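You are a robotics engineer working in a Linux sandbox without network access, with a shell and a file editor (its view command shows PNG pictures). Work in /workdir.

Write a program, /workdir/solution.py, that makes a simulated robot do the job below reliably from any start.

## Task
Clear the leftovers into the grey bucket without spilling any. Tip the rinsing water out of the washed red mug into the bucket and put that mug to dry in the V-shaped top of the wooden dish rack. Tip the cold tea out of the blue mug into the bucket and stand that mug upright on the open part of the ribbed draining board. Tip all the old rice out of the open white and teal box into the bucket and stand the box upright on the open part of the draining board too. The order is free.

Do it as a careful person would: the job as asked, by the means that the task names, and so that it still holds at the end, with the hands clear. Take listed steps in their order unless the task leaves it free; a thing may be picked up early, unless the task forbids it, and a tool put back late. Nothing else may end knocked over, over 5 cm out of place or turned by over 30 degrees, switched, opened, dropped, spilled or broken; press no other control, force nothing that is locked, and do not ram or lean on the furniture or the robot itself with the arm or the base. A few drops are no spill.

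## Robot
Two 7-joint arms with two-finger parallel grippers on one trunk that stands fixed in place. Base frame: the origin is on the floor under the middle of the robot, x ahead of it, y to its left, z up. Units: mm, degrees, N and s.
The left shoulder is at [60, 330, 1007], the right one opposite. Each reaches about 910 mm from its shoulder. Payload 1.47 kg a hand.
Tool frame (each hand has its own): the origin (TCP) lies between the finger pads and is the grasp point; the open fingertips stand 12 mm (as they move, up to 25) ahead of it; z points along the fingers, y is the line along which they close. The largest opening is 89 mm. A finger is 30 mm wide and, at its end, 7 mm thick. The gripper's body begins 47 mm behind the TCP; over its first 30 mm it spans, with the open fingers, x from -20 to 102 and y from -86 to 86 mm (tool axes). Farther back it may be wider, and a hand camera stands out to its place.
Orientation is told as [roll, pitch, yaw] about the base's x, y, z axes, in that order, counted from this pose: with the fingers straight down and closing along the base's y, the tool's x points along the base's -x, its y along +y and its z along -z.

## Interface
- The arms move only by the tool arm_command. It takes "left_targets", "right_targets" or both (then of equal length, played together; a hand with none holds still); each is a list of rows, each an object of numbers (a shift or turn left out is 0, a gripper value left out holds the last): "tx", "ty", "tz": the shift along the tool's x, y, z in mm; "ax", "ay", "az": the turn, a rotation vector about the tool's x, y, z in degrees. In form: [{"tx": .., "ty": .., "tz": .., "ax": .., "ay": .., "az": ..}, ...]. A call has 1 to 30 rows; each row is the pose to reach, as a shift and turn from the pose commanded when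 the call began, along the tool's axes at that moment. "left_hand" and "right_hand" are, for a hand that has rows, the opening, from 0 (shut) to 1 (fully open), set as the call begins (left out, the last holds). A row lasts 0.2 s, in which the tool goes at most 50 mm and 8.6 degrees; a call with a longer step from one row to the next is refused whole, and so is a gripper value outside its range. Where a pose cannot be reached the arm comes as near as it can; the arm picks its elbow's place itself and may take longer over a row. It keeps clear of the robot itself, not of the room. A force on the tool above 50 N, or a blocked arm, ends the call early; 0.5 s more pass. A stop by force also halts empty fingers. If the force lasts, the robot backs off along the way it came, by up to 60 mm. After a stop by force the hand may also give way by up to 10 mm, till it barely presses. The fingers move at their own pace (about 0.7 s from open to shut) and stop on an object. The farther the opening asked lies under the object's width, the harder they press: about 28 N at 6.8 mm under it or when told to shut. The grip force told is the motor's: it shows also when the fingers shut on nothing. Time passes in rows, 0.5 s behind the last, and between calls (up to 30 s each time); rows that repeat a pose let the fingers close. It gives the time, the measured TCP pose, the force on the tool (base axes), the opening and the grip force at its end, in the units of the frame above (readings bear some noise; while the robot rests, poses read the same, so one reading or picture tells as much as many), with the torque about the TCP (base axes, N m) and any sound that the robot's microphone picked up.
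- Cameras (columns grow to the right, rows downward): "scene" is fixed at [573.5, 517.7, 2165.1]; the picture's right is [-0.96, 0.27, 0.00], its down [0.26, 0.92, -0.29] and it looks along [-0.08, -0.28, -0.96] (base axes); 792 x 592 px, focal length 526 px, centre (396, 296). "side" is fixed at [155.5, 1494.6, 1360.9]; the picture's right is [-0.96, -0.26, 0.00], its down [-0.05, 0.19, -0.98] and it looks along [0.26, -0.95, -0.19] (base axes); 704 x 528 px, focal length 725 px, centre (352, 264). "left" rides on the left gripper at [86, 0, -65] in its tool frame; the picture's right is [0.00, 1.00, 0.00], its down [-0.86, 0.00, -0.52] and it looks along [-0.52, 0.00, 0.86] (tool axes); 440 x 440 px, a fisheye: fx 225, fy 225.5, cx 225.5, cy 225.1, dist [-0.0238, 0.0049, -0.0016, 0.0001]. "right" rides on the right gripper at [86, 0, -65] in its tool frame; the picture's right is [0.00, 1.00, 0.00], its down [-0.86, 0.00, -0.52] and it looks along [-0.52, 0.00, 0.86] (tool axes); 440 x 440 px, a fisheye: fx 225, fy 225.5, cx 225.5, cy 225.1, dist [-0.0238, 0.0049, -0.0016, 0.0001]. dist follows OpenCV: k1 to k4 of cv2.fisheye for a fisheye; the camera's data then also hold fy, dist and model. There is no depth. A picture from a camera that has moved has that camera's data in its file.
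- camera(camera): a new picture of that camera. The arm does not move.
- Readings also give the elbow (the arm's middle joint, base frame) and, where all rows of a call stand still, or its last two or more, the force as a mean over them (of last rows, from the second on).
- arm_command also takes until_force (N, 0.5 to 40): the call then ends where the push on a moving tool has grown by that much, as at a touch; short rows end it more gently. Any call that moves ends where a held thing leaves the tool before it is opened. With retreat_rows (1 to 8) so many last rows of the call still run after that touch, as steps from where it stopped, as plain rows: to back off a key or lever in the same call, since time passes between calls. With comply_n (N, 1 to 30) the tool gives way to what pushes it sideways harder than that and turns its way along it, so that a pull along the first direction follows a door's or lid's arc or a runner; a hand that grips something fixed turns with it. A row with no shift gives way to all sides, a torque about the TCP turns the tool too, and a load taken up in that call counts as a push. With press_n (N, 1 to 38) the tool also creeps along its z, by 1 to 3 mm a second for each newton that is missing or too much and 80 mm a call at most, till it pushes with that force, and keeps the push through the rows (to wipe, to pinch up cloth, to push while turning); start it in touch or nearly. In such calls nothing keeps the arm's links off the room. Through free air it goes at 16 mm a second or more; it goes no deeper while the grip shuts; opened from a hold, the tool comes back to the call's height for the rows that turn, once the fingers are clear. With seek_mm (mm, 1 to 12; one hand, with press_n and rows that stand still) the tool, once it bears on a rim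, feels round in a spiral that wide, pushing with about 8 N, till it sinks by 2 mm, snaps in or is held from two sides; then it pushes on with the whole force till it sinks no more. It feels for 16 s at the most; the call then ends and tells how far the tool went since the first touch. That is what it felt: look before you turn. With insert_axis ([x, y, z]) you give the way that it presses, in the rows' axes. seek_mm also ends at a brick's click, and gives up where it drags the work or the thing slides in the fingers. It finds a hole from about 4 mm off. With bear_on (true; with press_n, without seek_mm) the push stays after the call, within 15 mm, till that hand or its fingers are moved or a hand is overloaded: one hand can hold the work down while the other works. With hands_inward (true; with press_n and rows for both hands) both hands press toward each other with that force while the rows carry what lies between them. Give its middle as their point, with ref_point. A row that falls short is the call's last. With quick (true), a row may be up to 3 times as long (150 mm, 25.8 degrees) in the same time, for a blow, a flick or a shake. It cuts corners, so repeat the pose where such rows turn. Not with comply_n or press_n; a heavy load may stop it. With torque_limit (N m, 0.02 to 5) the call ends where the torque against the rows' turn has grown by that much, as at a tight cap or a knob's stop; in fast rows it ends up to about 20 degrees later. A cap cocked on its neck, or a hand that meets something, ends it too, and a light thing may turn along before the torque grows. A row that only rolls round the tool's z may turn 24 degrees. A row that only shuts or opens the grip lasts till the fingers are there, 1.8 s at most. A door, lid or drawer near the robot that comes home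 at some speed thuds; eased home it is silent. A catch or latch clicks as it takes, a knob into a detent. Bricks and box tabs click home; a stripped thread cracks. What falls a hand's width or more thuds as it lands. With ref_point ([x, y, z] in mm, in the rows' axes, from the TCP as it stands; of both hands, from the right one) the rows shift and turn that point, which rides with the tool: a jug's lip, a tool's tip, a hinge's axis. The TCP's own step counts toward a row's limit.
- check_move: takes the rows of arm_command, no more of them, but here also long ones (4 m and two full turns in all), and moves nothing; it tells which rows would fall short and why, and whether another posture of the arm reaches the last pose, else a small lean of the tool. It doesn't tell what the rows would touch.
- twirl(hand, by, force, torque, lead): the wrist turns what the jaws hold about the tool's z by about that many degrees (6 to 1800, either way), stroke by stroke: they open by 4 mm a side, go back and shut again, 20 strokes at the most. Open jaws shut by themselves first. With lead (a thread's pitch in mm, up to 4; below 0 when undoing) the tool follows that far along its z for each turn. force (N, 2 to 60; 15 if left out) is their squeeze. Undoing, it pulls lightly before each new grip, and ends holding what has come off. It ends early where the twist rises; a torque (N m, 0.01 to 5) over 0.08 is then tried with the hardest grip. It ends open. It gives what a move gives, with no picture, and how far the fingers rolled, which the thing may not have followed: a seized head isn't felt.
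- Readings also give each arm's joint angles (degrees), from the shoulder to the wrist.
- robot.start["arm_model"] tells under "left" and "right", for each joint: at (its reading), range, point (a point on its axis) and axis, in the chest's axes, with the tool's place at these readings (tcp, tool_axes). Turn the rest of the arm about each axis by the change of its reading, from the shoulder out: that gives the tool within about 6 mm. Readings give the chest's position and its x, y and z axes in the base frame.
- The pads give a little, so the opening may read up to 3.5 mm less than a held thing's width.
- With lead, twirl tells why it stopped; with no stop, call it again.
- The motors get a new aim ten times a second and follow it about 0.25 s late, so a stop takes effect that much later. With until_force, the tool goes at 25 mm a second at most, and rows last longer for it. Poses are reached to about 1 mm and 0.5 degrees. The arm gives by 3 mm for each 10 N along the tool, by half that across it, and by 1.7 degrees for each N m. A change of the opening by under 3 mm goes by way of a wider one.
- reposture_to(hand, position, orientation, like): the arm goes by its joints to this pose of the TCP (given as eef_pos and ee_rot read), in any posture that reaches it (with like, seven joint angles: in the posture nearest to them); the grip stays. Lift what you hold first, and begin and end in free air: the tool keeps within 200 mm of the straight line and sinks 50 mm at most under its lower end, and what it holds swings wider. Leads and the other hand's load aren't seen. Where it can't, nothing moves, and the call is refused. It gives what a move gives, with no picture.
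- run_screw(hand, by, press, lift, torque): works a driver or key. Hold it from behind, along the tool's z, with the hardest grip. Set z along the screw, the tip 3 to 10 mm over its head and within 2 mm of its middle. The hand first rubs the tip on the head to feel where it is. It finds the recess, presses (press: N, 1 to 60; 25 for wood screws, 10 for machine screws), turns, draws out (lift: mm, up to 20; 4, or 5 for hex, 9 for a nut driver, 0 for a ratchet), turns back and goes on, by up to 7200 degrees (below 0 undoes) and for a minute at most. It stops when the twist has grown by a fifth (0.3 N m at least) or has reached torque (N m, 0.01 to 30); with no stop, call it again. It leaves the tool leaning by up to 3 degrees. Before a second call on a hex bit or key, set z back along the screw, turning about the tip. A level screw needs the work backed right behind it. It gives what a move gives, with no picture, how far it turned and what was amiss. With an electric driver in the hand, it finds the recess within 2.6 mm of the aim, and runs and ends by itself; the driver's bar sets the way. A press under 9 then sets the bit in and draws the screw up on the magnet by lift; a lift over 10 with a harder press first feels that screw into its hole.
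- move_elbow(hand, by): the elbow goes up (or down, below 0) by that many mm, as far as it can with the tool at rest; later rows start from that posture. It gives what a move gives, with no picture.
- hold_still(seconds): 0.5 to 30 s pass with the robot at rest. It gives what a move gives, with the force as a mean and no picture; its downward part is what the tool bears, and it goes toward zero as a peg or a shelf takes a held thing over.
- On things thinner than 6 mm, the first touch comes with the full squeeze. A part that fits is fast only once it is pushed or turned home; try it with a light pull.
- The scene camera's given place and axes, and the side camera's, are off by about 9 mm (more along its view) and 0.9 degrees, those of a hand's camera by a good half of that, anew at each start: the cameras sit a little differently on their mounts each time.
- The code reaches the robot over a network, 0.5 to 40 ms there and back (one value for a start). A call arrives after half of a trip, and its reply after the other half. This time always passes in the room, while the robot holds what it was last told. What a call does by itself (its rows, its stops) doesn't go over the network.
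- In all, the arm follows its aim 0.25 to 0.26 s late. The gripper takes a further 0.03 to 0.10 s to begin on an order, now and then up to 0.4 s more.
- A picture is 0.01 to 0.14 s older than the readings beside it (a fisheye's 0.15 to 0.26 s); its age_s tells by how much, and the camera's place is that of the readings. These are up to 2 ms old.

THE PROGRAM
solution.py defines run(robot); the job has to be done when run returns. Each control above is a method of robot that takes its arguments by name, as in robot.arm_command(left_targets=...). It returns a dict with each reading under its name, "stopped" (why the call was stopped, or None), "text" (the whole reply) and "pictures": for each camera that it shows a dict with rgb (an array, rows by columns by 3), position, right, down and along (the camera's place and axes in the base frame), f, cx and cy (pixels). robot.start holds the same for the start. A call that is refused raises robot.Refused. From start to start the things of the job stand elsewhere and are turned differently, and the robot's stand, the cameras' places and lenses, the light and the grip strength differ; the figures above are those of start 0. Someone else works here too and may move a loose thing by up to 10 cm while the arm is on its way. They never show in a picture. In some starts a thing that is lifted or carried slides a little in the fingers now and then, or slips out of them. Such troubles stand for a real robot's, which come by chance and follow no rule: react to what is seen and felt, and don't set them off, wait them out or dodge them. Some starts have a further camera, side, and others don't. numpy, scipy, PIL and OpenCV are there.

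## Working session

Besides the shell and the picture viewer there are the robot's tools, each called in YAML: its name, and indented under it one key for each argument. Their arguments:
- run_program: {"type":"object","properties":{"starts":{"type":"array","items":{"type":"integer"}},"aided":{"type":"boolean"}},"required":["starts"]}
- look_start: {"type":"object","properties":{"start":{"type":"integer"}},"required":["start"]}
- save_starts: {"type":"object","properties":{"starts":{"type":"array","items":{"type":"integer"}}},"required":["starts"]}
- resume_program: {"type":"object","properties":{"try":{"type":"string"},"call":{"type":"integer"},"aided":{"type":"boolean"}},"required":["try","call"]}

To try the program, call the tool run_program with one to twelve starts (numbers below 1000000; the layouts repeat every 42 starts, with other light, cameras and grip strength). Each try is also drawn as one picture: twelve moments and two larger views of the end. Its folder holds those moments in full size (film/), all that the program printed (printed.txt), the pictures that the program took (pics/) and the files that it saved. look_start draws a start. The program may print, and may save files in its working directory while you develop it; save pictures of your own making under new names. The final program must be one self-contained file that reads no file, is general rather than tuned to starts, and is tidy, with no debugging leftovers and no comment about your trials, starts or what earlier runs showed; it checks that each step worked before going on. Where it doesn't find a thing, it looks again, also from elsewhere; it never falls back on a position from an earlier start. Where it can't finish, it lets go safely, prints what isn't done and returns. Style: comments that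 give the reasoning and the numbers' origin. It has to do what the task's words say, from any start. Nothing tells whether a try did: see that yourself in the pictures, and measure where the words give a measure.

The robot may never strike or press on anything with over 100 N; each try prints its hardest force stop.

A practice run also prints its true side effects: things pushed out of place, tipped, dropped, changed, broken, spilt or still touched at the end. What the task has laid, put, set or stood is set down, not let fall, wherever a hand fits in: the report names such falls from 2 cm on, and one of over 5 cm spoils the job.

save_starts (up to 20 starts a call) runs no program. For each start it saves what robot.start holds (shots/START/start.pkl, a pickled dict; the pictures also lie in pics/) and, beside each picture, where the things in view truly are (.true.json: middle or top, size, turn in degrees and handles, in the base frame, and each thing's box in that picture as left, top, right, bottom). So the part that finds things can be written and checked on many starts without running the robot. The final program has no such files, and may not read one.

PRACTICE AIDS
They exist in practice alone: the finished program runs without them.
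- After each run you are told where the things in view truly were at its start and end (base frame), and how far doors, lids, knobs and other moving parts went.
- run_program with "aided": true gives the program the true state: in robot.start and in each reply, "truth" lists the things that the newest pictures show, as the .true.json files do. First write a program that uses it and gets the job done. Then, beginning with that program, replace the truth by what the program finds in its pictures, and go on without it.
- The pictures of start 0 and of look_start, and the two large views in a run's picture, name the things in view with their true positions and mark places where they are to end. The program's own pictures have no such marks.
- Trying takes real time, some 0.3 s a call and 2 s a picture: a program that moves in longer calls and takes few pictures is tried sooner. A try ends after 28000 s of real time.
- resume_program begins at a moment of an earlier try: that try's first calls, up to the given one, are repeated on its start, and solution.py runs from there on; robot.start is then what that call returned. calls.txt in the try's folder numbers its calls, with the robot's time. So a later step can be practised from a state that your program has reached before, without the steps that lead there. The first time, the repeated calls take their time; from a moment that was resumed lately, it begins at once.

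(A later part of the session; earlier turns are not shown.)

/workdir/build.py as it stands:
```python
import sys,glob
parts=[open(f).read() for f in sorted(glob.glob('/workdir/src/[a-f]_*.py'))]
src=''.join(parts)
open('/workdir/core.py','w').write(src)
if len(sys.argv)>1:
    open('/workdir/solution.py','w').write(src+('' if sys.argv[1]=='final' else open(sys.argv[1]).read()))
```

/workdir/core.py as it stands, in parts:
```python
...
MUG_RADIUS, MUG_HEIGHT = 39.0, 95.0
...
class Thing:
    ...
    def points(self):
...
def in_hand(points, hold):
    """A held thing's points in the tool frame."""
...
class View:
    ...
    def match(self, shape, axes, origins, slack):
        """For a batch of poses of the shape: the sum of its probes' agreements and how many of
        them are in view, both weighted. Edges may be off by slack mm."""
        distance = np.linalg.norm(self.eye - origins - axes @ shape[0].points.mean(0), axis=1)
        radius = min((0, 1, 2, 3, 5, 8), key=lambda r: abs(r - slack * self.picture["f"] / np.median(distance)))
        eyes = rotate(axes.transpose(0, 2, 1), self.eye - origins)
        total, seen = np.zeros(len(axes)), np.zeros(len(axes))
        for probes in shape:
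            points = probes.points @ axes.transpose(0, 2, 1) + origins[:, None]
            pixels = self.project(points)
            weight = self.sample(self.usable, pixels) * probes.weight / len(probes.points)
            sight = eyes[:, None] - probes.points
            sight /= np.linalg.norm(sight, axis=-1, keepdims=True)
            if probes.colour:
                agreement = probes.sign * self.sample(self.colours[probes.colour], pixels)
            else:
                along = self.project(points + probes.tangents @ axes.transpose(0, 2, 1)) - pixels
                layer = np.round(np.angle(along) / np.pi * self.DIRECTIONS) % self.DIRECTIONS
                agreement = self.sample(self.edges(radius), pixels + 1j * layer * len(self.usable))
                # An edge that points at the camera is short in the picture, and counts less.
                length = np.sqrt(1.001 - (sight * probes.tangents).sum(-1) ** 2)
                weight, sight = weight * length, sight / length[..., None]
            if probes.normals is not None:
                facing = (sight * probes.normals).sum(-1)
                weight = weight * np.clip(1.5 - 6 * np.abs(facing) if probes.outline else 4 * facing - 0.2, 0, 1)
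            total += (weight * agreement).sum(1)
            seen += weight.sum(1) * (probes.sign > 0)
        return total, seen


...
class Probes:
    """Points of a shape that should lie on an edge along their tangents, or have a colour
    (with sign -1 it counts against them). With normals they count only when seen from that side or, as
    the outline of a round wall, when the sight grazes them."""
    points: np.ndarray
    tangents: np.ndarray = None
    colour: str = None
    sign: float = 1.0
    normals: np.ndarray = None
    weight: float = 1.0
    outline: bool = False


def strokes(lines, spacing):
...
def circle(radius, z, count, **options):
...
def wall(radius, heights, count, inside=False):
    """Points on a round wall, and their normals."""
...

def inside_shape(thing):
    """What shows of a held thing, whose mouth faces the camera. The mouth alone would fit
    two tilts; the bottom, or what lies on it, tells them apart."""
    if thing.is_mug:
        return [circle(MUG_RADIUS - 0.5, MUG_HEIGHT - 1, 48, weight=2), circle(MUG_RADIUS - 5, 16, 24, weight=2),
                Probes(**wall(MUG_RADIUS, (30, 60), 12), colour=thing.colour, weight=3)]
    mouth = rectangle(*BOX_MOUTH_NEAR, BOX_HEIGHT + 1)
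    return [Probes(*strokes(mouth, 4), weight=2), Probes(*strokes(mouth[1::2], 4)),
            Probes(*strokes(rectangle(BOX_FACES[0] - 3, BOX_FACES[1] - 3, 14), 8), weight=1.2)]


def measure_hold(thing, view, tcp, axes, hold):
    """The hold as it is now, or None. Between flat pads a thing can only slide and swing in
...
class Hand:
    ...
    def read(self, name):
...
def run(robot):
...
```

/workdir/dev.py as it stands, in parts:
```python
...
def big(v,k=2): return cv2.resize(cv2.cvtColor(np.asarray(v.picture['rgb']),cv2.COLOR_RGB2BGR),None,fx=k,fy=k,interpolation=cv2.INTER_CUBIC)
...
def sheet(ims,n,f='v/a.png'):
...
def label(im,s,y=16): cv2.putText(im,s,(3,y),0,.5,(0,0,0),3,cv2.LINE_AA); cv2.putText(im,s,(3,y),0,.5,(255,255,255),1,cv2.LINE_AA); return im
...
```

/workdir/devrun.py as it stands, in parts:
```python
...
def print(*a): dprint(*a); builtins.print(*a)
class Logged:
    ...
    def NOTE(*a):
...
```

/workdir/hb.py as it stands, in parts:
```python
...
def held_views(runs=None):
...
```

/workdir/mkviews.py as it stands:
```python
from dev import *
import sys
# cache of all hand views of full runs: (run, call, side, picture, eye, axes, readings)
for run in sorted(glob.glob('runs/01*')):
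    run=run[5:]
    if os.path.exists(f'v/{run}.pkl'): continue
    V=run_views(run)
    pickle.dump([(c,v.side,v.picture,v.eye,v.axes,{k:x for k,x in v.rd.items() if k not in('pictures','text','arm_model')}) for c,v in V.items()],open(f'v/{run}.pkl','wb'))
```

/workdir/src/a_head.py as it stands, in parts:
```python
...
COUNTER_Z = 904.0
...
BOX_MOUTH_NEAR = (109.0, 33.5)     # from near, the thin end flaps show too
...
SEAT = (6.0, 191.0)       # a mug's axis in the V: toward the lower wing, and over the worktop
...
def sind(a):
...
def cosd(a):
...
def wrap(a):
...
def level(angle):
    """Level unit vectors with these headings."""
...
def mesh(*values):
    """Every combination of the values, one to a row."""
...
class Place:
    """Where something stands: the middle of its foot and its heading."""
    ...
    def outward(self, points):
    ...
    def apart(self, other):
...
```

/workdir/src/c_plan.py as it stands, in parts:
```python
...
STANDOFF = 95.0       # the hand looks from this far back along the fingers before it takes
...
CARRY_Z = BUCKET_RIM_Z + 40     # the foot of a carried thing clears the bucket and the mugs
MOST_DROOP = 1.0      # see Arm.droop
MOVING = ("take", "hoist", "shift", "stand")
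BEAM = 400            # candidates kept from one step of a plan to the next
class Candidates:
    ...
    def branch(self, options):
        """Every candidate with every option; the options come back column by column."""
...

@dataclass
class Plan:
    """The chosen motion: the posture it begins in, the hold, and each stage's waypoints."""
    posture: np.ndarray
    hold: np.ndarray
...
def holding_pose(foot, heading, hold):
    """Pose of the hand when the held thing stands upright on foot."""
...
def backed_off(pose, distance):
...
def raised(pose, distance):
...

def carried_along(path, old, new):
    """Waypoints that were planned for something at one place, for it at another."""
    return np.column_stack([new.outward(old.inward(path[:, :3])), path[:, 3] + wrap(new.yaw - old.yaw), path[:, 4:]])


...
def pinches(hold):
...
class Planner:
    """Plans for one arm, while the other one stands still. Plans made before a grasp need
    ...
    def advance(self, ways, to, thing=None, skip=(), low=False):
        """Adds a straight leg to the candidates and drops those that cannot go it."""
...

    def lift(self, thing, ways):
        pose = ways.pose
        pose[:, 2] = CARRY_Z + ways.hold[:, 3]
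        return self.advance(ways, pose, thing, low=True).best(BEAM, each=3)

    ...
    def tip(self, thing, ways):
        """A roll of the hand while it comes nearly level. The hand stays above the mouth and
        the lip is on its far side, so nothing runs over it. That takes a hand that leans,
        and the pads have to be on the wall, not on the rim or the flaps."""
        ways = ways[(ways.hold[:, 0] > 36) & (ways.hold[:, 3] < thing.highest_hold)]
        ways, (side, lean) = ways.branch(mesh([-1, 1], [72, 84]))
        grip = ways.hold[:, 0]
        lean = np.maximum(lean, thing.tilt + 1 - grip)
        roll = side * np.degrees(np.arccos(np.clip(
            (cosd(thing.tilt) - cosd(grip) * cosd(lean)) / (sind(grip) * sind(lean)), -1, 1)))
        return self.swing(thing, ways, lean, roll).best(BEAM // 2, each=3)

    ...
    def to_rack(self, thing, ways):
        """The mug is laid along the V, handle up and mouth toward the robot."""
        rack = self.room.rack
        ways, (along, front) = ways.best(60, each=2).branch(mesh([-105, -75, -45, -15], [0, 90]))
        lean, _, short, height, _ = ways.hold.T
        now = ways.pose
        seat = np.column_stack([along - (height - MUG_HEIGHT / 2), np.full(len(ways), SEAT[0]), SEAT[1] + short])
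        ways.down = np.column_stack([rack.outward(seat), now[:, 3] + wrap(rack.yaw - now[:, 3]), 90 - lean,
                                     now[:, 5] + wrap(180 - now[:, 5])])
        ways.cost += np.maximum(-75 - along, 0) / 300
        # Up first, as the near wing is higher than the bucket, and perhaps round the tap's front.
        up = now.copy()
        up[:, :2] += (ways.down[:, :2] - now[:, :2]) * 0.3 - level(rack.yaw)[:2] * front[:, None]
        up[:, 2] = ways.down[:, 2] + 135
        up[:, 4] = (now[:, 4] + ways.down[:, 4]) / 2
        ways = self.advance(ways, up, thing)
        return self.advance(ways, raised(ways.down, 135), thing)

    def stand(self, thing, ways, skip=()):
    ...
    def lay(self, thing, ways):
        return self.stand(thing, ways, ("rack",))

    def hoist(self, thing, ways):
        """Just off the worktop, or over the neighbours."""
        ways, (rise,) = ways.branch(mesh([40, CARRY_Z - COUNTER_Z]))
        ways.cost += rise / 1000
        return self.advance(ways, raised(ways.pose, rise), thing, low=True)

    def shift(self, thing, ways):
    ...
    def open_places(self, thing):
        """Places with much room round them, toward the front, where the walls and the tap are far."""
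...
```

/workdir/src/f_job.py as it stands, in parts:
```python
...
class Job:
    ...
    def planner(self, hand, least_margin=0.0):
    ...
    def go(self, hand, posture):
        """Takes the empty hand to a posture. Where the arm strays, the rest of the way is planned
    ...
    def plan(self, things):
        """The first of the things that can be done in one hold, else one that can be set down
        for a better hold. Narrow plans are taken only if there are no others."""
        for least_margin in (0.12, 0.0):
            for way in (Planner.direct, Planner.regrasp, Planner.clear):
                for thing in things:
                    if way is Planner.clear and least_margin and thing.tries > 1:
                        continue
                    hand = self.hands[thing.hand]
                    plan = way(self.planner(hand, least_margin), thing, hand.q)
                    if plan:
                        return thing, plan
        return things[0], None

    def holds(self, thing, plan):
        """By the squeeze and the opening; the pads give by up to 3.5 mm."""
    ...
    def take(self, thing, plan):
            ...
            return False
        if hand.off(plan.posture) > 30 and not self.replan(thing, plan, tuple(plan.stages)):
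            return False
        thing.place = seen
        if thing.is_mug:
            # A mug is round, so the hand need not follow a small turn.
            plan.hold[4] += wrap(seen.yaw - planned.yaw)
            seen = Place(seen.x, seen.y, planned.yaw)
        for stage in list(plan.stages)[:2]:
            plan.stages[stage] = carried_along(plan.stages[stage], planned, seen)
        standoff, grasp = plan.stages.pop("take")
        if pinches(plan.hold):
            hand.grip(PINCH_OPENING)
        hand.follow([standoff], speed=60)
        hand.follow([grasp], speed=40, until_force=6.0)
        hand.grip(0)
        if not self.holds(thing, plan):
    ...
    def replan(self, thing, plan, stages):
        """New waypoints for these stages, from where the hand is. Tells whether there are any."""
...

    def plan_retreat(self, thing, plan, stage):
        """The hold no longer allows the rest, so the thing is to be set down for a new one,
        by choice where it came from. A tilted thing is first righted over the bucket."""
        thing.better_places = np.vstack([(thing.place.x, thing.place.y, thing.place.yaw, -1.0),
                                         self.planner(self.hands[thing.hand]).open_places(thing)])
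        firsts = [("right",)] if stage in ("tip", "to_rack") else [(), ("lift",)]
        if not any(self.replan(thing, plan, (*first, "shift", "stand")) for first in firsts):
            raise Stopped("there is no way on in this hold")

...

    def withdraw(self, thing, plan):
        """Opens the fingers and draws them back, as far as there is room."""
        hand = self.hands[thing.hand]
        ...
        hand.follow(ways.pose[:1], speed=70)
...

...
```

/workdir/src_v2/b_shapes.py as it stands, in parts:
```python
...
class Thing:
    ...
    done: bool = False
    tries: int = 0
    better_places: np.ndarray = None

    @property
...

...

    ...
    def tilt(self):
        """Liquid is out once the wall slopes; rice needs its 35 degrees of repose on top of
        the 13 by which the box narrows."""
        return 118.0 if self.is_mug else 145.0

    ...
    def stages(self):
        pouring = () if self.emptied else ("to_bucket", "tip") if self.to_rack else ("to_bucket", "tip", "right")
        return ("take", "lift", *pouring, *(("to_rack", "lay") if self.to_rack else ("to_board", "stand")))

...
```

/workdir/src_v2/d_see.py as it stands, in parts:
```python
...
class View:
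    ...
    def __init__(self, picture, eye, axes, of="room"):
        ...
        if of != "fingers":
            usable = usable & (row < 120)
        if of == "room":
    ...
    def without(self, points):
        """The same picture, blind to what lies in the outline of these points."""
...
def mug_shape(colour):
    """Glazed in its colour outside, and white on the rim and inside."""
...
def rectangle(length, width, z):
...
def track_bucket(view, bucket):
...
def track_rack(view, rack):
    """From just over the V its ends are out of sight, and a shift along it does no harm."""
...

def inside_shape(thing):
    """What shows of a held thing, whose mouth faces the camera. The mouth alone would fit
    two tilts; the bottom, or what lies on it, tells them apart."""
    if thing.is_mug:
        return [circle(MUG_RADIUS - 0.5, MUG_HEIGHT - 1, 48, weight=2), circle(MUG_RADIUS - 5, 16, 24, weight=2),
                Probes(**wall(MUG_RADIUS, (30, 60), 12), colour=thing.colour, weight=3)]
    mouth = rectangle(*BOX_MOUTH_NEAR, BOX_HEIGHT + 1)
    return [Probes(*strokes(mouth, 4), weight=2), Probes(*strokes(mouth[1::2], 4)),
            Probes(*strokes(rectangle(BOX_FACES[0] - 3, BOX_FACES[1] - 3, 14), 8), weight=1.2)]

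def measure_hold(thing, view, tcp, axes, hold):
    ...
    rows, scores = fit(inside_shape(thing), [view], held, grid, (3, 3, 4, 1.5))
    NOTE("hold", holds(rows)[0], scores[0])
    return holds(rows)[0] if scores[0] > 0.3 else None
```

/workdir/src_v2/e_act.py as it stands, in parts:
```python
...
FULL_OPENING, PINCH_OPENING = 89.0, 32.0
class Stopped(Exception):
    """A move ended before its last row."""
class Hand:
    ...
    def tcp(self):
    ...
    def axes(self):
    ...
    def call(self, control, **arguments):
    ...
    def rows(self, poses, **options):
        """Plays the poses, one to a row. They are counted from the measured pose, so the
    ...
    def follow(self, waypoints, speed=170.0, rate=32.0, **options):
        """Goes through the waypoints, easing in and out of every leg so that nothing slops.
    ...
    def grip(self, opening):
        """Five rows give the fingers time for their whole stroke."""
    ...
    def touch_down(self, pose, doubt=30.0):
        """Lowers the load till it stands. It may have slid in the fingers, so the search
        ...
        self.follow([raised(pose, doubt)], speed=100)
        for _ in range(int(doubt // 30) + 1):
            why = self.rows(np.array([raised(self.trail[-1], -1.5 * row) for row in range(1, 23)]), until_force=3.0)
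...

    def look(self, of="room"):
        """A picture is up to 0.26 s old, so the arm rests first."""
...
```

```bash
cd /workdir && cat hb.py truth.py && sed -i "s#glob.glob('runs/01\*')#[r for r in glob.glob('runs/0[1-9]*') if r[5:8] not in('012','013','014') and (len(sys.argv)<2 or r[5:8] in sys.argv)]#" mkviews.py && time python3 mkviews.py 015 && ls v/*.pkl
```

```text
from dev import *
def held_views(runs=None):
    for run in runs or FULL:
        for c,v in cached(run,lambda c,h,e,a,rd: rd[h+'_grip_force']>5).items():
            tcp,ax=tool(v.rd,v.side); T=[x for x in v.rd['truth'] if x['name'] in('mug','fragrant rice box') and np.linalg.norm(np.array(x['centre'])-tcp)<170]
            if not T: continue
            x=T[0]; w=View(v.picture,v.eye,v.axes,of="load"); w.tcp,w.ax,w.t,w.run,w.call,w.side,w.rd=tcp,ax,x,run,c,v.side,v.rd
            log=[l for l in open(f'runs/{run}/dev.txt') if ' plan ' in l and int(l.split()[0])<c][-1]; w.hold=np.array(log[log.index('[')+1:log.index(']')].split(),float)
            w.thing=Thing('x',v.side,'red' if v.side=='right' else 'blue',x['name']=='mug')
            if w.hold[1]==0: yield w
if __name__=='__main__':
  import core,sys
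  notes=[]; core.NOTE=lambda *a: notes.append(a); R={}; np.set_printoptions(precision=2)
  for v in held_views(sys.argv[1:] or None):
    x=v.t; t=v.thing; st,room=load(start_of(v.run)%42); core.measure_hold(t,v,v.tcp,v.ax,v.hold); _,h,sc=notes[-1]
    c,top=in_hand(np.array([(19,0,47.5),(19,0,48.5)] if t.is_mug else [(0,0,85),(0,0,86.)]),h[None])[0]@v.ax.T+v.tcp; e=(c-x['centre'])@v.ax; tilt=np.degrees(np.arccos(min((top-c)[2],1)))
    if np.abs(e).max()>6 or abs(tilt-x['tilt'])>5 or sc<.3: print(v.run[4:],v.call,x['name'][-3:],h-v.hold,f'{sc:.2f} err',e,f'tilt {tilt:.0f} vs',x['tilt']); continue
    R.setdefault((x['name'][-3:],v.side,int(x['tilt']+15)//40),[]).append((sc,*e,tilt-x['tilt']))
    if t.is_mug and v.side=='right' and v.tcp[1]<-250 and x['tilt']>45: k='rack'; f=core.rack_below(v.without(in_hand(t.points*(1.1,1.1,1),h[None])[0]@v.ax.T+v.tcp),Place(*room.rack.outward((0,33,0))[:2],room.rack.yaw)); R.setdefault(k,[]).append((notes[-1][2],notes[-1][1][0]+33,notes[-1][1][1]))
    elif np.linalg.norm((v.tcp-room.bucket.point)[:2])<70 and x['tilt']<20: f=core.find_bucket([v.without(in_hand(t.points*(1.1,1.1,1),h[None])[0]@v.ax.T+v.tcp)],room.bucket.point+(30,-40,0),110); n=notes[-1]; R.setdefault('bucket'+x['name'][-3:],[]).append((n[2],*(n[1].point-room.bucket.point)[:2]))
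  for k,r in R.items(): print(k,len(r),'mean',np.mean(r,0),'min',np.min(r,0)[0].round(2),'maxabs',np.abs(r).max(0)[1:])
import pickle,json,glob,numpy as np
from core import *
def things_of(s):
    seen={}
    for f in glob.glob(f'/workdir/shots/{s}/pics/*.true.json'):
        for t in json.load(open(f))['things']: seen[(t['name'],tuple(t.get('centre',t.get('top'))))]=t
    return list(seen.values())
def parse(T):
    D={}
    for t in T:
        n=t['name']
        if n=='mug':
            c=np.array(t['centre'])-19*level(t['yaw']); D['red mug' if c[1]<100 else 'blue mug']=Place(c[0],c[1],t['yaw'],t['foot_top_z'][0])
        if n=='fragrant rice box': D['rice box']=Place(*t['centre'][:2],t['yaw'])
        if n=='bucket': D['bucket']=Place(*t['centre'][:2])
        if n=='dish rack' and 'top' in t: D['rack']=Place(*t['top'][:2],t['yaw']+90-1.7)
        if n=='draining board': D['sink']=Place(t['top'][0]-243,t['top'][1]+575)
        if n=='tap spout': D['sink']=Place(t['centre'][0]-714+302,t['centre'][1]+10+410)
    return D
def room_of(D):
    things=[Thing('red mug','right','red',True,True),Thing('rice box','left','teal',False),Thing('blue mug','left','blue',True)]
    room=Room(things); room.sink,room.bucket,room.rack=D['sink'],D['bucket'],D['rack']
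    for t in things: t.place=D[t.name]
    return room
def load(s):
    st=pickle.load(open(f'/workdir/shots/{s}/start.pkl','rb')); return st,room_of(parse(things_of(s)))
v/010_start1.pkl
v/010_start2.pkl
v/010_start3.pkl
v/011_start0.pkl
v/011_start10.pkl
v/011_start11.pkl
v/011_start12.pkl
v/011_start4.pkl
v/011_start5.pkl
v/011_start6.pkl
v/011_start7.pkl
v/011_start8.pkl
v/011_start9.pkl
v/015_start11.pkl
v/015_start13.pkl
v/015_start14.pkl
v/015_start7.pkl
v/views.pkl
real	0m23.868s
user	0m21.474s
sys	0m2.347s
```

```bash
cd /workdir && cat > x1.py <<'E'
from hb import *
import core
ims=[]
for v in held_views(['015_start14','015_start7','011_start5','015_start11','011_start7']):
    x=v.t
    if not v.thing.is_mug: continue
    pt=None
    if v.hold[0]<30 or (v.run,v.call) in(('015_start14',106),('015_start11',111)):
        ims.append(label(big(v,1)[:400],f'{v.run[4:]} {v.call} l{v.hold[0]:.0f} t{v.hold[4]:.0f} tilt{x["tilt"]}'))
print(len(ims))
sheet([ims[i] for i in np.linspace(0,len(ims)-1,8).astype(int)]+[ims[4]],3)
E
python3 x1.py; grep -n "hold\|stage" runs/015_start11/dev.txt | sed -n 8,22p
```

```text
29
23:81 t152 hold [ 47.2   0.    8.1  75.4 170. ] 0.54
24:83 t161 stage to_rack 88.9 77.6
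25:85 t162 hold [ 28.    0.   12.6  77.5 170. ] 0.51
30:Stopped with the red mug: there is no way on in this hold
35:109 t261 stage hoist 88.9 78.0
36:111 t262 hold [ 14.8   0.    3.2 109.6 180. ] 0.42
46:128 t314 stage hoist 88.9 78.4
47:130 t315 hold [-17.   -0.  -18.9  93.4 201.5] 0.36
51:131 t320 stage lift 88.9 78.4
52:133 t321 hold [-32.2  -0.  -52.1 103.4 201.5] 0.40
55:134 t326 stage shift 88.9 77.3
56:136 t327 hold [-42.2  -0.  -73.1 104.5 201.5] 0.46
59:137 t330 stage shift 88.9 77.3
60:139 t331 hold [-42.9  -0.  -74.5 104.2 201.5] 0.48
73:170 t442 stage hoist 88.9 77.2
```

View /workdir/v/a.png

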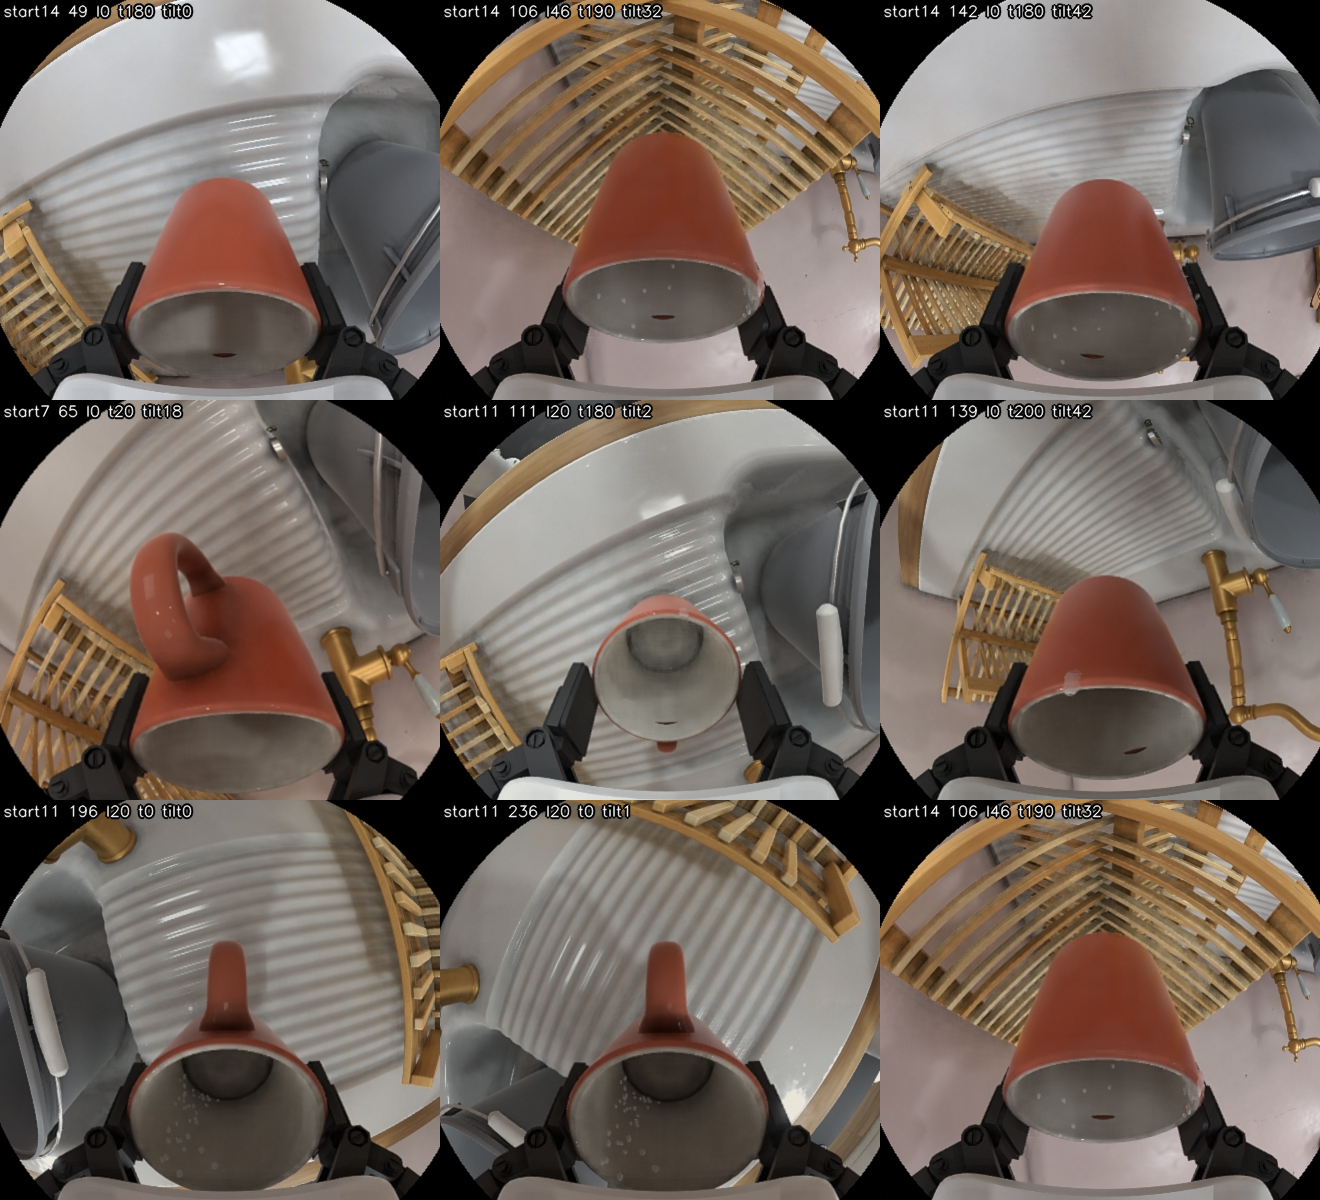

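```bash
cd /workdir && python3 - <<'E'
p='src/d_see.py'; s=open(p).read()
s=s.replace('''            sight /= np.linalg.norm(sight, axis=-1, keepdims=True)
            if probes.colour:''','''            sight /= np.linalg.norm(sight, axis=-1, keepdims=True)
            if probes.in_mug:
                at_rim = probes.points + sight * (MUG_HEIGHT - probes.points[:, 2:]) / np.maximum(sight[..., 2:], 0.01)
                weight = weight * (np.hypot(at_rim[..., 0], at_rim[..., 1]) < MUG_RADIUS - 4)
            if probes.colour:''')
s=s.replace('''    """Points of a shape that should lie on an edge along their tangents, or have a colour
    (with sign -1 it counts against them). With normals they count only when seen from that side or, as
    the outline of a round wall, when the sight grazes them."""''','''    """Points of a shape that should lie on an edge along their tangents, or have a colour
    (with sign -1 it counts against them). With normals they count only when seen from that
    side or, as the outline of a round wall, when the sight grazes them. Those in a mug count
    only when seen through its mouth."""''')
s=s.replace('''    outline: bool = False
''','''    outline: bool = False
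    in_mug: bool = False
''')
s=s.replace('''        return [circle(MUG_RADIUS - 0.5, MUG_HEIGHT - 1, 48, weight=2), circle(MUG_RADIUS - 5, 16, 24, weight=2),
                Probes(**wall(MUG_RADIUS, (30, 60), 12), colour=thing.colour, weight=3)]''','''        return [circle(MUG_RADIUS - 0.5, MUG_HEIGHT - 1, 48, weight=2), circle(MUG_RADIUS - 5, 16, 24, weight=2, in_mug=True),
                Probes(**wall(MUG_RADIUS, (30, 60, 84), 12), colour=thing.colour, weight=W[0]),
                Probes(**wall(MUG_RADIUS + 5, (20, 45, 70), 16), colour=thing.colour, sign=-1, outline=True, weight=W[1]),
                Probes(**wall(MUG_RADIUS, (20, 45, 70), 16), tangents=np.tile(Z, (48, 1)), outline=True, weight=W[2]),
                Probes(**wall(MUG_RADIUS - 3, (84,), 12, inside=True), colour=thing.colour, sign=-1, weight=W[3])]''')
s=s.replace("def inside_shape","W=[3,0,0,0]\ndef inside_shape")
open(p,'w').write(s)
E
python3 build.py && cat > x2.py <<'E'
from hb import *
import core,sys
notes=[]; core.NOTE=lambda *a: notes.append(a)
V=[v for v in held_views(['015_start14','015_start7','011_start5','015_start11','011_start7','011_start4','010_start2']) if v.thing.is_mug]
low=[v for v in V if v.hold[0]<30]; hi=[v for v in V if v.hold[0]>=30]; hi=[v for i,v in enumerate(hi) if i%3==0 or (v.run,v.call) in(('015_start14',106),('015_start11',85)) or v.run=='011_start7']
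for w in sys.argv[1:]:
  core.W[:]=eval(w); bad=[]; E=[]
  for v in low[::2]+hi:
    x=v.t; core.measure_hold(v.thing,v,v.tcp,v.ax,v.hold); _,h,sc=notes[-1]; v.spread={}
    c,top=in_hand(np.array([(19,0,47.5),(19,0,48.5)]),h[None])[0]@v.ax.T+v.tcp; e=(c-x['centre'])@v.ax; tilt=np.degrees(np.arccos(min((top-c)[2],1)))
    if np.abs(e[[0,2]]).max()>5 or abs(tilt-x['tilt'])>5 or sc<.3: bad.append(f"{v.run[2:3]}-{v.run[9:]}c{v.call} l{v.hold[0]:.0f} {(h-v.hold)[[0,2,3]].round()} {sc:.2f} t{tilt:.0f}/{x['tilt']}")
    else: E.append((sc,np.abs(e[[0,2]]).max(),abs(tilt-x['tilt'])))
  print(w,len(E),np.mean(E,0).round(2).tolist(),np.min(E,0)[0].round(2),len(bad),*bad[:8],sep='  ',flush=True)
E
export OMP_NUM_THREADS=1; (python3 x2.py 3,0,0,0 3,5,5,1 > o1.txt 2>&1 &  python3 x2.py 3,0,5,1 3,8,0,1 > o2.txt 2>&1; wait; cat o1.txt o2.txt)
```

```text
3,0,0,0  28  [0.51, 1.6, 1.12]  0.37  5  5-7c55 l0 [-37. -46.  27.] 0.49 t37/1  5-7c62 l0 [-36. -46.  25.] 0.51 t26/10  5-7c68 l0 [-36. -46.  25.] 0.51 t0/34  5-7c74 l0 [-36. -46.  25.] 0.53 t1/35  5-14c106 l46 [-57.  -0.  12.] 0.49 t33/32
3,5,5,1  28  [0.4, 1.69, 0.88]  0.32  5  5-7c55 l0 [-7. -5.  8.] 0.26 t6/1  5-7c62 l0 [-11.  -6.  11.] 0.25 t1/10  5-7c68 l0 [-8. -2.  7.] 0.26 t27/34  5-7c74 l0 [-12.  -6.  10.] 0.27 t25/35  1-7c77 l46 [-34.   5.   8.] 0.29 t56/59
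3,0,5,1  32  [0.4, 1.66, 0.96]  0.3  1  5-7c55 l0 [-7. -8. 11.] 0.32 t7/1
3,8,0,1  29  [0.48, 1.65, 1.29]  0.35  4  5-7c55 l0 [-10.  -6.  12.] 0.30 t10/1  5-7c62 l0 [-11.  -6.  11.] 0.31 t1/10  5-7c68 l0 [-9. -5.  9.] 0.31 t27/34  5-7c74 l0 [-12.  -6.  10.] 0.31 t25/35
```

```bash
cd /workdir && sed -i 's/usable = usable & (row < 120)/usable = usable \& (row < (138 if of == "load" else 120))/' src/d_see.py && python3 build.py && export OMP_NUM_THREADS=1; (python3 x2.py 3,0,5,1 3,0,8,0 > o1.txt 2>&1 &  python3 x2.py 3,0,5,0 2,0,8,1 > o2.txt 2>&1; wait; cat o1.txt o2.txt)
```

```text
3,0,5,1  33  [0.41, 1.47, 1.05]  0.31  0
3,0,8,0  28  [0.38, 1.49, 0.98]  0.32  5  5-7c55 l0 [-1.  2. -1.] 0.30 t0/1  5-7c62 l0 [-36. -41.  25.] 0.33 t26/10  5-7c68 l0 [-36. -37.  25.] 0.32 t0/34  5-7c74 l0 [-36. -32.  25.] 0.32 t1/35  1-7c77 l46 [-34.   5.   5.] 0.28 t56/59
3,0,5,0  29  [0.42, 1.5, 1.07]  0.31  4  5-7c55 l0 [-37. -46.  26.] 0.37 t37/1  5-7c62 l0 [-36. -41.  25.] 0.38 t26/10  5-7c68 l0 [-36. -36.  25.] 0.36 t0/34  5-7c74 l0 [-36. -33.  25.] 0.36 t1/35
2,0,8,1  28  [0.39, 1.48, 0.95]  0.31  5  5-7c55 l0 [-1.  2. -1.] 0.27 t0/1  5-7c62 l0 [-3.  2. -0.] 0.28 t7/10  5-7c68 l0 [-2.  2. -1.] 0.28 t34/34  5-7c74 l0 [-1.  1. -1.] 0.28 t35/35  1-7c77 l46 [-34.   5.   5.] 0.29 t56/59
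```

```bash
cd /workdir && python3 - <<'E'
def sub(p,*pairs):
    s=open(p).read()
    for a,b in pairs:
        assert s.count(a)==1,(p,a,s.count(a))
        s=s.replace(a,b)
    open(p,'w').write(s)
s=open('src/d_see.py').read()
a=s.index('W=[3,0,0,0]'); b=s.index('    mouth = rectangle(*BOX_MOUTH_NEAR')
s=s[:a]+'''def inside_shape(thing):
    """What shows of a held thing, whose mouth faces the camera. The mouth alone would fit
    two tilts; the bottom, or the wall where that is hidden, tells them apart."""
    if thing.is_mug:
        glaze, rim, _, outline, lining, _ = mug_shape(thing.colour)
        return [circle(MUG_RADIUS - 0.5, MUG_HEIGHT - 1, 48, weight=2), glaze, lining,
                circle(MUG_RADIUS - 5, 16, 24, weight=2, in_mug=True),
                Probes(**wall(MUG_RADIUS, (20, 45, 70), 16), tangents=np.tile(Z, (48, 1)), outline=True, weight=5)]
'''.replace("glaze, rim, _, outline, lining, _ =","glaze, *_, lining, _ =")+s[b:]
open('src/d_see.py','w').write(s)
sub('src/d_see.py',
('''    NOTE("hold", holds(rows)[0], scores[0])
    return holds(rows)[0] if scores[0] > 0.3 else None''','''    # Farther along than the grid goes, the pads would not have it any more.
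    scores[np.abs(rows[:, 0] - hold[2]) > 25] = 0
    NOTE("hold", holds(rows)[scores.argmax()], scores.max())
    return holds(rows)[scores.argmax()] if scores.max() > 0.25 else None'''))
sub('src/b_shapes.py',
('''        """Liquid is out once the wall slopes; rice needs its 35 degrees of repose on top of
        the 13 by which the box narrows."""
        return 118.0 if self.is_mug else 145.0''','''        """Liquid is out once the wall slopes; rice needs its 35 degrees of repose on top of
        the 10 by which the box narrows. TILT_TO_SPARE comes on top of both."""
        return (99.0 if self.is_mug else 132.0) + TILT_TO_SPARE'''),
('''        pouring = () if self.emptied else ("to_bucket", "tip") if self.to_rack else ("to_bucket", "tip", "right")
        return ("take", "lift", *pouring, *(("to_rack", "lay") if self.to_rack else ("to_board", "stand")))''',
'''        """A mug for the rack is always turned over above the bucket, as it may still drip."""
        if self.to_rack:
            return "take", "unseat", "lift", "to_bucket", "tip", "to_rack", "lay"
        return "take", "unseat", "lift", *(() if self.emptied else ("to_bucket", "tip", "right")), "to_board", "stand"'''),
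('''

@dataclass
class Thing:''','''TILT_TO_SPARE = 13.0


@dataclass
class Thing:'''))
sub('src/c_plan.py',
('''MOVING = ("take", "hoist", "shift", "stand")''','''MOVING = ("take", "unseat", "hoist", "shift", "stand")
RACK_LEAN = 44.0      # the hand fits between the wings of the V at this lean, and little more'''),
('''def carried_along(''','''def hinged(pose, hold, share):
    """A mug that has swung down in the fingers meets the V with the edge of its foot, which
    touches both wings 27 mm below its axis. A hand that goes round that edge to pose turns
    the mug level again. This is where it is with a share of that turn still to go."""
    sag = share * np.maximum(90 - RACK_LEAN - hold[..., :1], 0)
    back, up = hold[..., 3:4], hold[..., 2:3] + 27
    pose = pose.copy()
    pose[..., :3] += (level(pose[..., 3]) * (back * (1 - cosd(sag)) + up * sind(sag))
                      + Z * (back * sind(sag) - up * (1 - cosd(sag))))
    return pose


def carried_along('''),
('''    def lift(self, thing, ways):
''','''    def unseat(self, thing, ways):
        """A short lift that tries the grip: what slips now has not far to fall."""
        return self.advance(ways, raised(ways.pose, 50), thing, low=True)

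    def lift(self, thing, ways):
'''),
('''        the lip is on its far side, so nothing runs over it. That takes a hand that leans,
        and the pads have to be on the wall, not on the rim or the flaps."""
        ways = ways[(ways.hold[:, 0] > 36) & (ways.hold[:, 3] < thing.highest_hold)]
        ways, (side, lean) = ways.branch(mesh([-1, 1], [72, 84]))
''','''        the lip is on its far side, so nothing runs over it. That takes a hand that leans,
        and the pads have to be on the wall, not on the rim or the flaps. The more it leans,
        the less it has to roll, and the less the weight swings the thing between the pads."""
        ways = ways[(ways.hold[:, 0] > 10) & (ways.hold[:, 3] < thing.highest_hold)]
        ways, (side, lean) = ways.branch(mesh([-1, 1], [72, 84]))
        ways.cost += (84 - lean) / 80
'''),
('''        lean, _, short, height, _ = ways.hold.T
        now = ways.pose
        seat = np.column_stack([along - (height - MUG_HEIGHT / 2), np.full(len(ways), SEAT[0]), SEAT[1] + short])
        ways.down = np.column_stack([rack.outward(seat), now[:, 3] + wrap(rack.yaw - now[:, 3]), 90 - lean,
                                     now[:, 5] + wrap(180 - now[:, 5])])
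        ways.cost += np.maximum(-75 - along, 0) / 300
        # Up first, as the near wing is higher than the bucket, and perhaps round the tap's front.
        up = now.copy()
        up[:, :2] += (ways.down[:, :2] - now[:, :2]) * 0.3 - level(rack.yaw)[:2] * front[:, None]
        up[:, 2] = ways.down[:, 2] + 135
        up[:, 4] = (now[:, 4] + ways.down[:, 4]) / 2
        ways = self.advance(ways, up, thing)
        return self.advance(ways, raised(ways.down, 135), thing)
''','''        now, (short, height), ones = ways.pose, ways.hold[:, 2:4].T, np.ones(len(ways))
        seat = np.column_stack([along - (height - MUG_HEIGHT / 2), SEAT[0] * ones, SEAT[1] + short])
        ways.down = np.column_stack([rack.outward(seat), now[:, 3] + wrap(rack.yaw - now[:, 3]), RACK_LEAN * ones,
                                     now[:, 5] + wrap(180 - now[:, 5])])
        ways.cost += np.maximum(-75 - along, 0) / 300
        # The mug is to pass the near wing's edge even if it should swing down on the way.
        ways.over = hinged(ways.down, ways.hold, 1)
        ways.over[:, 2] = ways.down[:, 2] + 150
        # Up first, as that wing is higher than the bucket, and perhaps round the tap's front.
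        up = now.copy()
        up[:, :2] += (ways.down[:, :2] - now[:, :2]) * 0.3 - level(rack.yaw)[:2] * front[:, None]
        up[:, 2] = ways.over[:, 2]
        up[:, 4] = (now[:, 4] + RACK_LEAN) / 2
        ways = self.advance(ways, up, thing)
        return self.advance(ways, ways.over, thing)
'''),
('''        return self.stand(thing, ways, ("rack",))
''','''        for share in (1, 0.5):
            ways = self.advance(ways, hinged(ways.down, ways.hold, share), thing, ("rack",), low=True)
        return self.stand(thing, ways, ("rack",))
'''),
('''        """Just off the worktop, or over the neighbours."""
        ways, (rise,) = ways.branch(mesh([40, CARRY_Z - COUNTER_Z]))
        ways.cost += rise / 1000
        return self.advance(ways, raised(ways.pose, rise), thing, low=True)
''','''        """Stays just off the worktop, or rises over the neighbours."""
        ways, (high,) = ways.branch(mesh([0, 1]))
        ways.cost += 0.1 * high
        pose = ways.pose
        pose[:, 2] = np.where(high, CARRY_Z + ways.hold[:, 3], pose[:, 2])
        return self.advance(ways, pose, thing, low=True)
'''))
sub('src/e_act.py',
('''    def look(self, of="room"):''','''    def press_along(self, poses):
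        """Goes through the poses while it bears down with 4 N. That makes up for their errors
        in height, and is a little more than it takes to swing a mug between the pads."""
        self.rows(poses, press_n=4.0, insert_axis=(-Z @ self.axes).tolist())
        self.trail.append(np.r_[self.tcp, poses[-1, 3:]])

    def look(self, of="room"):'''))
E
grep -n "def carry" -A32 src/f_job.py >/dev/null; python3 - <<'E'
p='/workdir/src/f_job.py'; s=open(p).read()
a=s.index('    def plan_retreat'); b=s.index('    def withdraw')
new='''    def plan_retreat(self, thing, plan):
        """The hold no longer allows the rest, so the thing is to be set down for a new one,
        by choice where it came from. A tilted thing is first righted over the bucket."""
        thing.better_places = np.vstack([(thing.place.x, thing.place.y, thing.place.yaw, -1.0),
                                         self.planner(self.hands[thing.hand]).open_places(thing)])
        first = "right" if self.tilt(thing, plan) > 20 else "hoist"
        if not self.replan(thing, plan, (first, "shift", "stand")):
            raise Stopped("there is no way on in this hold")

    def check_hold(self, thing, plan):
        """Sees how the thing sits in the fingers now. Gives whether it has slid by more than
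        the measure's error (4 mm, 4 degrees), and a view of what it leaves free."""
        hand = self.hands[thing.hand]
        if not self.holds(thing, plan):
            raise Stopped("it has slipped out")
        if pinches(plan.hold):
            return False, None
        view = hand.look("load")
        hold = measure_hold(thing, view, hand.tcp, hand.axes, plan.hold)
        slid = hold is not None and np.abs(hold - plan.hold).max() > 6
        if slid:
            print(f"The {thing.name} has moved in the fingers.")
            plan.hold = hold
        return slid, view.without(in_hand(thing.points * (1.1, 1.1, 1), plan.hold[None])[0] @ hand.axes.T + hand.tcp)

    def tilt(self, thing, plan):
        foot, top = in_hand(np.array([0 * Z, Z]), plan.hold[None])[0] @ self.hands[thing.hand].axes.T
        return np.degrees(np.arccos(np.clip((top - foot)[2], -1, 1)))

    def pass_stage(self, thing, plan, stage, path):
        """Plays a stage and looks. Gives whether the thing has slid, or the bucket or the rack
        below it has been moved, so that the plan no longer fits."""
        hand, room = self.hands[thing.hand], self.room
        hand.follow(path[1:], speed=100 if stage in ("unseat", "lift", "hoist") else 170, rate=20 if stage == "tip" else 32)
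        NOTE("stage", stage)
        changed, view = self.check_hold(thing, plan)
        if stage in ("unseat", "lift", "hoist") and plan.hold[3] > thing.highest_hold:
            raise Stopped("it hangs by its rim")
        if stage == "tip" and self.tilt(thing, plan) > thing.tilt - TILT_TO_SPARE:
            # Time for the last drops or grains to leave.
            hand.call("hold_still", seconds=2.5)
            thing.emptied = True
        if stage == "to_bucket" and (bucket := track_bucket(view, room.bucket)):
            room.bucket, changed = bucket, True
        if stage == "to_rack" and (rack := track_rack(view, room.rack)):
            room.rack, changed = rack, True
        return changed

    def carry(self, thing, plan):
        """Takes the held thing through the stages. What no longer fits is planned anew."""
        for _ in range(24):
            stages = tuple(plan.stages)
            stage, path = stages[0], plan.stages.pop(stages[0])
            if stage == "stand":
                return self.stand(thing, plan, path[1])
            if stage == "lay":
                if self.lay(thing, plan, path):
                    return None
                changed, stages = True, ("to_rack", "lay")
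            else:
                changed = self.pass_stage(thing, plan, stage, path)
                if stage == "tip" and not thing.emptied:
                    changed = True
                elif stage not in ("to_bucket", "to_rack", "to_board", "shift"):
                    stages = stages[1:]
            if changed and not self.replan(thing, plan, stages):
                self.plan_retreat(thing, plan)
        raise Stopped("it keeps sliding")

    def let_go(self, hand, opening):
        hand.grip(opening)
        hand.follow([backed_off(hand.trail[-1], STANDOFF)], speed=70)
        hand.grip(FULL_OPENING)

    def stand(self, thing, plan, pose, doubt=30.0):
        """Sets the thing down, lets go and draws the hand back along its fingers."""
        hand = self.hands[thing.hand]
        hand.touch_down(pose, doubt)
        NOTE("down", hand.tcp - pose[:3])
        foot = pose[:3] + level(pose[3]) * plan.hold[2]
        thing.place = Place(foot[0], foot[1], pose[3] + plan.hold[4])
        self.let_go(hand, PINCH_OPENING if pinches(plan.hold) else FULL_OPENING)

    def lay(self, thing, plan, path):
        """Lets the mug go in the V only if it lies level there, else lifts it out again."""
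        hand, (over, touch, _, down, _) = self.hands[thing.hand], path
        # Swinging down brings the foot up to 55 mm lower.
        hand.touch_down(touch, down[2] + 60 - touch[2] if touch[2] < down[2] + 35 else 25)
        NOTE("down", hand.tcp - touch[:3])
        slid = self.check_hold(thing, plan)[0]
        if not slid and self.tilt(thing, plan) < 80:
            arc = np.array([hinged(down, plan.hold, share) for share in np.linspace(1, 0, 28)])
            hand.press_along(arc + hand.trail[-1] - arc[0])
            NOTE("arc", hand.tcp - down[:3], hand.read("force"))
            self.check_hold(thing, plan)
        if self.tilt(thing, plan) < 78:
            hand.follow([np.r_[hand.tcp[:2], over[2:]]], speed=100)
            return False
        # In the V the fingers open only as far as they must, and clear of the slats.
        hand.follow([raised(hand.trail[-1], 3)])
        thing.place = None
        self.let_go(hand, thing.width + 6)
        return True

    def put_back(self, thing, plan):
        """The thing goes back the way it came, which is known to be free. If even that is
        barred, it is set down on whatever is under it."""
        hand = self.hands[thing.hand]
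        foot, heading = thing.place.point, hand.trail[0][3]
        try:
            hand.follow(hand.trail[-2:0:-1])
        except Stopped:
            heading = hand.trail[-1][3]
            foot = np.r_[hand.tcp[:2], COUNTER_Z] + level(heading) * plan.hold[2]
        down = holding_pose(foot, [heading], plan.hold[None])[0]
        self.stand(thing, plan, down, doubt=max(hand.tcp[2] - down[2], 0))

'''
s=s[:a]+new+s[b:]
s=s.replace("for stage in list(plan.stages)[:2]:","for stage in list(plan.stages)[:3]:")
s=s.replace('''                    if way is Planner.clear and least_margin and thing.tries > 1:
                        continue
                    hand = self.hands[thing.hand]
                    plan = way(self.planner(hand, least_margin), thing, hand.q)
                    if plan:
                        return thing, plan
''','''                    if way is Planner.clear and thing.clearings >= (1 if least_margin else 3):
                        continue
                    hand = self.hands[thing.hand]
                    plan = way(self.planner(hand, least_margin), thing, hand.q)
                    if plan:
                        thing.clearings += way is Planner.clear
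                        return thing, plan
''')
open(p,'w').write(s)
p='/workdir/src/b_shapes.py'; s=open(p).read(); s=s.replace("    tries: int = 0\n","    tries: int = 0\n    clearings: int = 0\n"); open(p,'w').write(s)
E
python3 build.py devrun.py && python3 -c "import core" && sed -n 1,200p t3.py
```

```text
import sys,time,core
from truth import *
np.set_printoptions(precision=1,suppress=True,linewidth=200)
PARK={"left":np.array([[-35,-55,0,119,0,101,0.]]),"right":np.array([[10,-55,0,119,0,101,0.]])}
def play(self,thing,ways,stages):
    ends=[0]; out=f'   n0={len(ways)}'
    for stage in stages:
        if len(ways): ways=getattr(self,stage)(thing,ways)
        ends.append(ways.path.shape[1]-1); out+=f' {stage}:{len(ways)}'+(f'({ways.margin.max():.2f})' if len(ways) else '')
    print(out); return ways,ends
Planner.play=play
for a in sys.argv[1:]:
    s,k=map(int,a.split(':'))
    st,room=load(s); arms={h:Arm(st,h) for h in PARK}; PL={}
    for h,o in (('left','right'),('right','left')):
        c,r,tcp,_=arms[o].balls(PARK[o]); PL[h]=Planner(arms[h],room,(c[0],r),0.12,np.random.default_rng(0))
    t=room.things[k]
    if k: room.things[0].place=None; room.things[0].done=True
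    print(s,t.name,room.sink.inward(t.place.point),t.place.yaw,'rack',room.sink.inward(room.rack.point),room.rack.yaw,'K',room.sink.point)
    p=PL[t.hand].regrasp(t,PARK[t.hand][0])
```

```bash
cd /workdir && python3 - <<'E'
def sub(p,*pairs):
    s=open(p).read()
    for a,b in pairs:
        assert s.count(a)==1,(p,a,s.count(a))
        s=s.replace(a,b)
    open(p,'w').write(s)
sub('src/f_job.py',("down[2] + 60 - touch[2] if touch[2] < down[2] + 35 else 25","max(down[2] + 60 - touch[2], 25)"))
sub('src/e_act.py',("range(int(doubt // 30) + 1)","range(int((doubt + 20) // 33) + 1)"))
E
python3 build.py devrun.py && bash both.sh t1.py | cut -c1-140
```

```text
 0 K[352. 460.] | re-red -0.76 l20 r0 | red -0.08 l46 t180 | blu 0.43 l46 t180 | ric 0.01 l62 t180 28s
 1 K[252. 360.] | red -0.15 l46 t170 | blu -0.20 l46 t220 | re-ric 0.21 l20 r0 | ric -0.00 l62 t0 28s
 2 K[302. 360.] | re-red -0.40 l0 r0 | red -0.07 l46 t180 | blu 0.04 l46 t15 | ric -0.53 l70 t180 21s
 3 K[252. 360.] | re-red -0.26 l0 r0 | red -0.08 l46 t180 | blu 0.28 l46 t180 | ric -0.24 l62 t180 33s
 4 K[252. 460.] | re-red -0.87 l0 r0 | red -0.09 l46 t180 | blu 0.38 l46 t15 | ric -0.06 l70 t180 27s
 5 K[352. 460.] | re-red -1.29 l0 r0 | red -0.08 l46 t180 | blu 0.30 l46 t30 | ric 0.02 l78 t180 24s
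 6 K[302. 410.] | re-red -0.37 l0 r0 | red -0.09 l46 t180 | blu 0.33 l46 t15 | ric -0.02 l78 t0 30s
 7 K[302. 410.] | re-red -0.91 l0 r0 | red -0.07 l46 t180 | blu 0.05 l46 t160 | ric -0.37 l70 t0 29s
 8 K[302. 410.] | re-red -0.27 l0 r0 | red -0.09 l46 t170 | blu 0.36 l46 t200 | ric -0.28 l62 t180 37s
 9 K[252. 460.] | red -0.21 l46 t210 | ric -0.26 l62 t180 | blu 0.43 l46 t180 14s
10 K[302. 410.] | re-red -0.93 l0 r0 | red -0.07 l46 t180 | blu 0.42 l46 t180 | ric -0.27 l62 t180 31s
11 K[252. 410.] | re-red -1.46 l0 r-90 | red -0.09 l46 t180 | blu 0.42 l46 t180 | ric -0.40 l70 t0 29s
12 K[302. 410.] | re-red -1.21 l20 r0 | red -0.07 l46 t180 | blu -0.01 l46 t15 | re-ric 0.10 l10 r0 | ric -0.00 l62 t0 54s
13 K[302. 410.] | re-red -0.31 l0 r0 | red -0.09 l46 t180 | blu 0.30 l46 t30 | ric -0.01 l62 t180 33s
14 K[302. 410.] | re-red -0.31 l20 r0 | red -0.17 l46 t180 | blu -0.04 l46 t180 | ric -0.43 l62 t180 29s
15 K[252. 460.] | red -0.35 l46 t220 | blu 0.42 l46 t180 | re-ric 0.08 l0 r0 | ric -0.02 l62 t0 32s
16 K[252. 410.] | red -0.12 l46 t160 | blu 0.29 l46 t-15 | ric -0.26 l70 t0 11s
17 K[302. 460.] | re-red -0.38 l20 r0 | red -0.08 l46 t180 | blu 0.42 l46 t0 | re-ric -0.53 l10 r0 | ric 0.05 l78 t180 50s
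18 K[252. 460.] | re-red -0.53 l36 r0 | red -0.10 l46 t180 | blu 0.20 l46 t160 | ric 0.02 l78 t0 33s
19 K[352. 460.] | red -0.09 l46 t170 | blu 0.38 l46 t-15 | ric 0.05 l78 t0 13s
20 K[252. 410.] | re-red -0.67 l0 r0 | red -0.09 l46 t180 | blu 0.35 l46 t200 | ric -0.29 l62 t180 41s
21 K[302. 460.] | red -0.09 l46 t190 | blu -0.34 l46 t160 | ric -0.06 l62 t0 8s
22 K[252. 410.] | re-red -0.23 l0 r0 | red -0.09 l46 t180 | blu 0.05 l46 t140 | ric -0.45 l62 t180 26s
23 K[252. 460.] | re-red -1.08 l0 r0 | red -0.10 l46 t180 | blu 0.40 l46 t180 | ric -0.01 l78 t0 27s
24 K[252. 410.] | red -0.15 l46 t200 | blu 0.42 l46 t180 | ric -0.01 l62 t180 12s
25 K[302. 360.] | red -0.06 l46 t180 | blu 0.10 l46 t220 | ric -0.41 l70 t180 9s
26 K[352. 410.] | re-red -0.25 l0 r0 | red -0.07 l46 t180 | blu 0.17 l46 t200 | ric -0.18 l78 t0 35s
27 K[302. 460.] | re-red -0.23 l0 r0 | red -0.10 l46 t180 | blu 0.39 l46 t15 | ric -0.15 l70 t0 31s
28 K[252. 460.] | re-red -0.53 l20 r0 | red -0.09 l46 t180 | ric -0.43 l62 t180 | blu 0.21 l46 t180 30s
29 K[302. 411.] | re-red -0.42 l0 r0 | red -0.07 l46 t180 | blu -0.22 l46 t180 | ric -0.17 l78 t0 33s
30 K[302. 460.] | re-red -0.31 l0 r0 | red -0.08 l46 t180 | blu 0.01 l46 t180 | ric -0.14 l70 t0 24s
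31 K[352. 460.] | re-red -0.55 l0 r0 | red -0.07 l46 t180 | blu 0.37 l46 t200 | ric -0.00 l62 t0 26s
```

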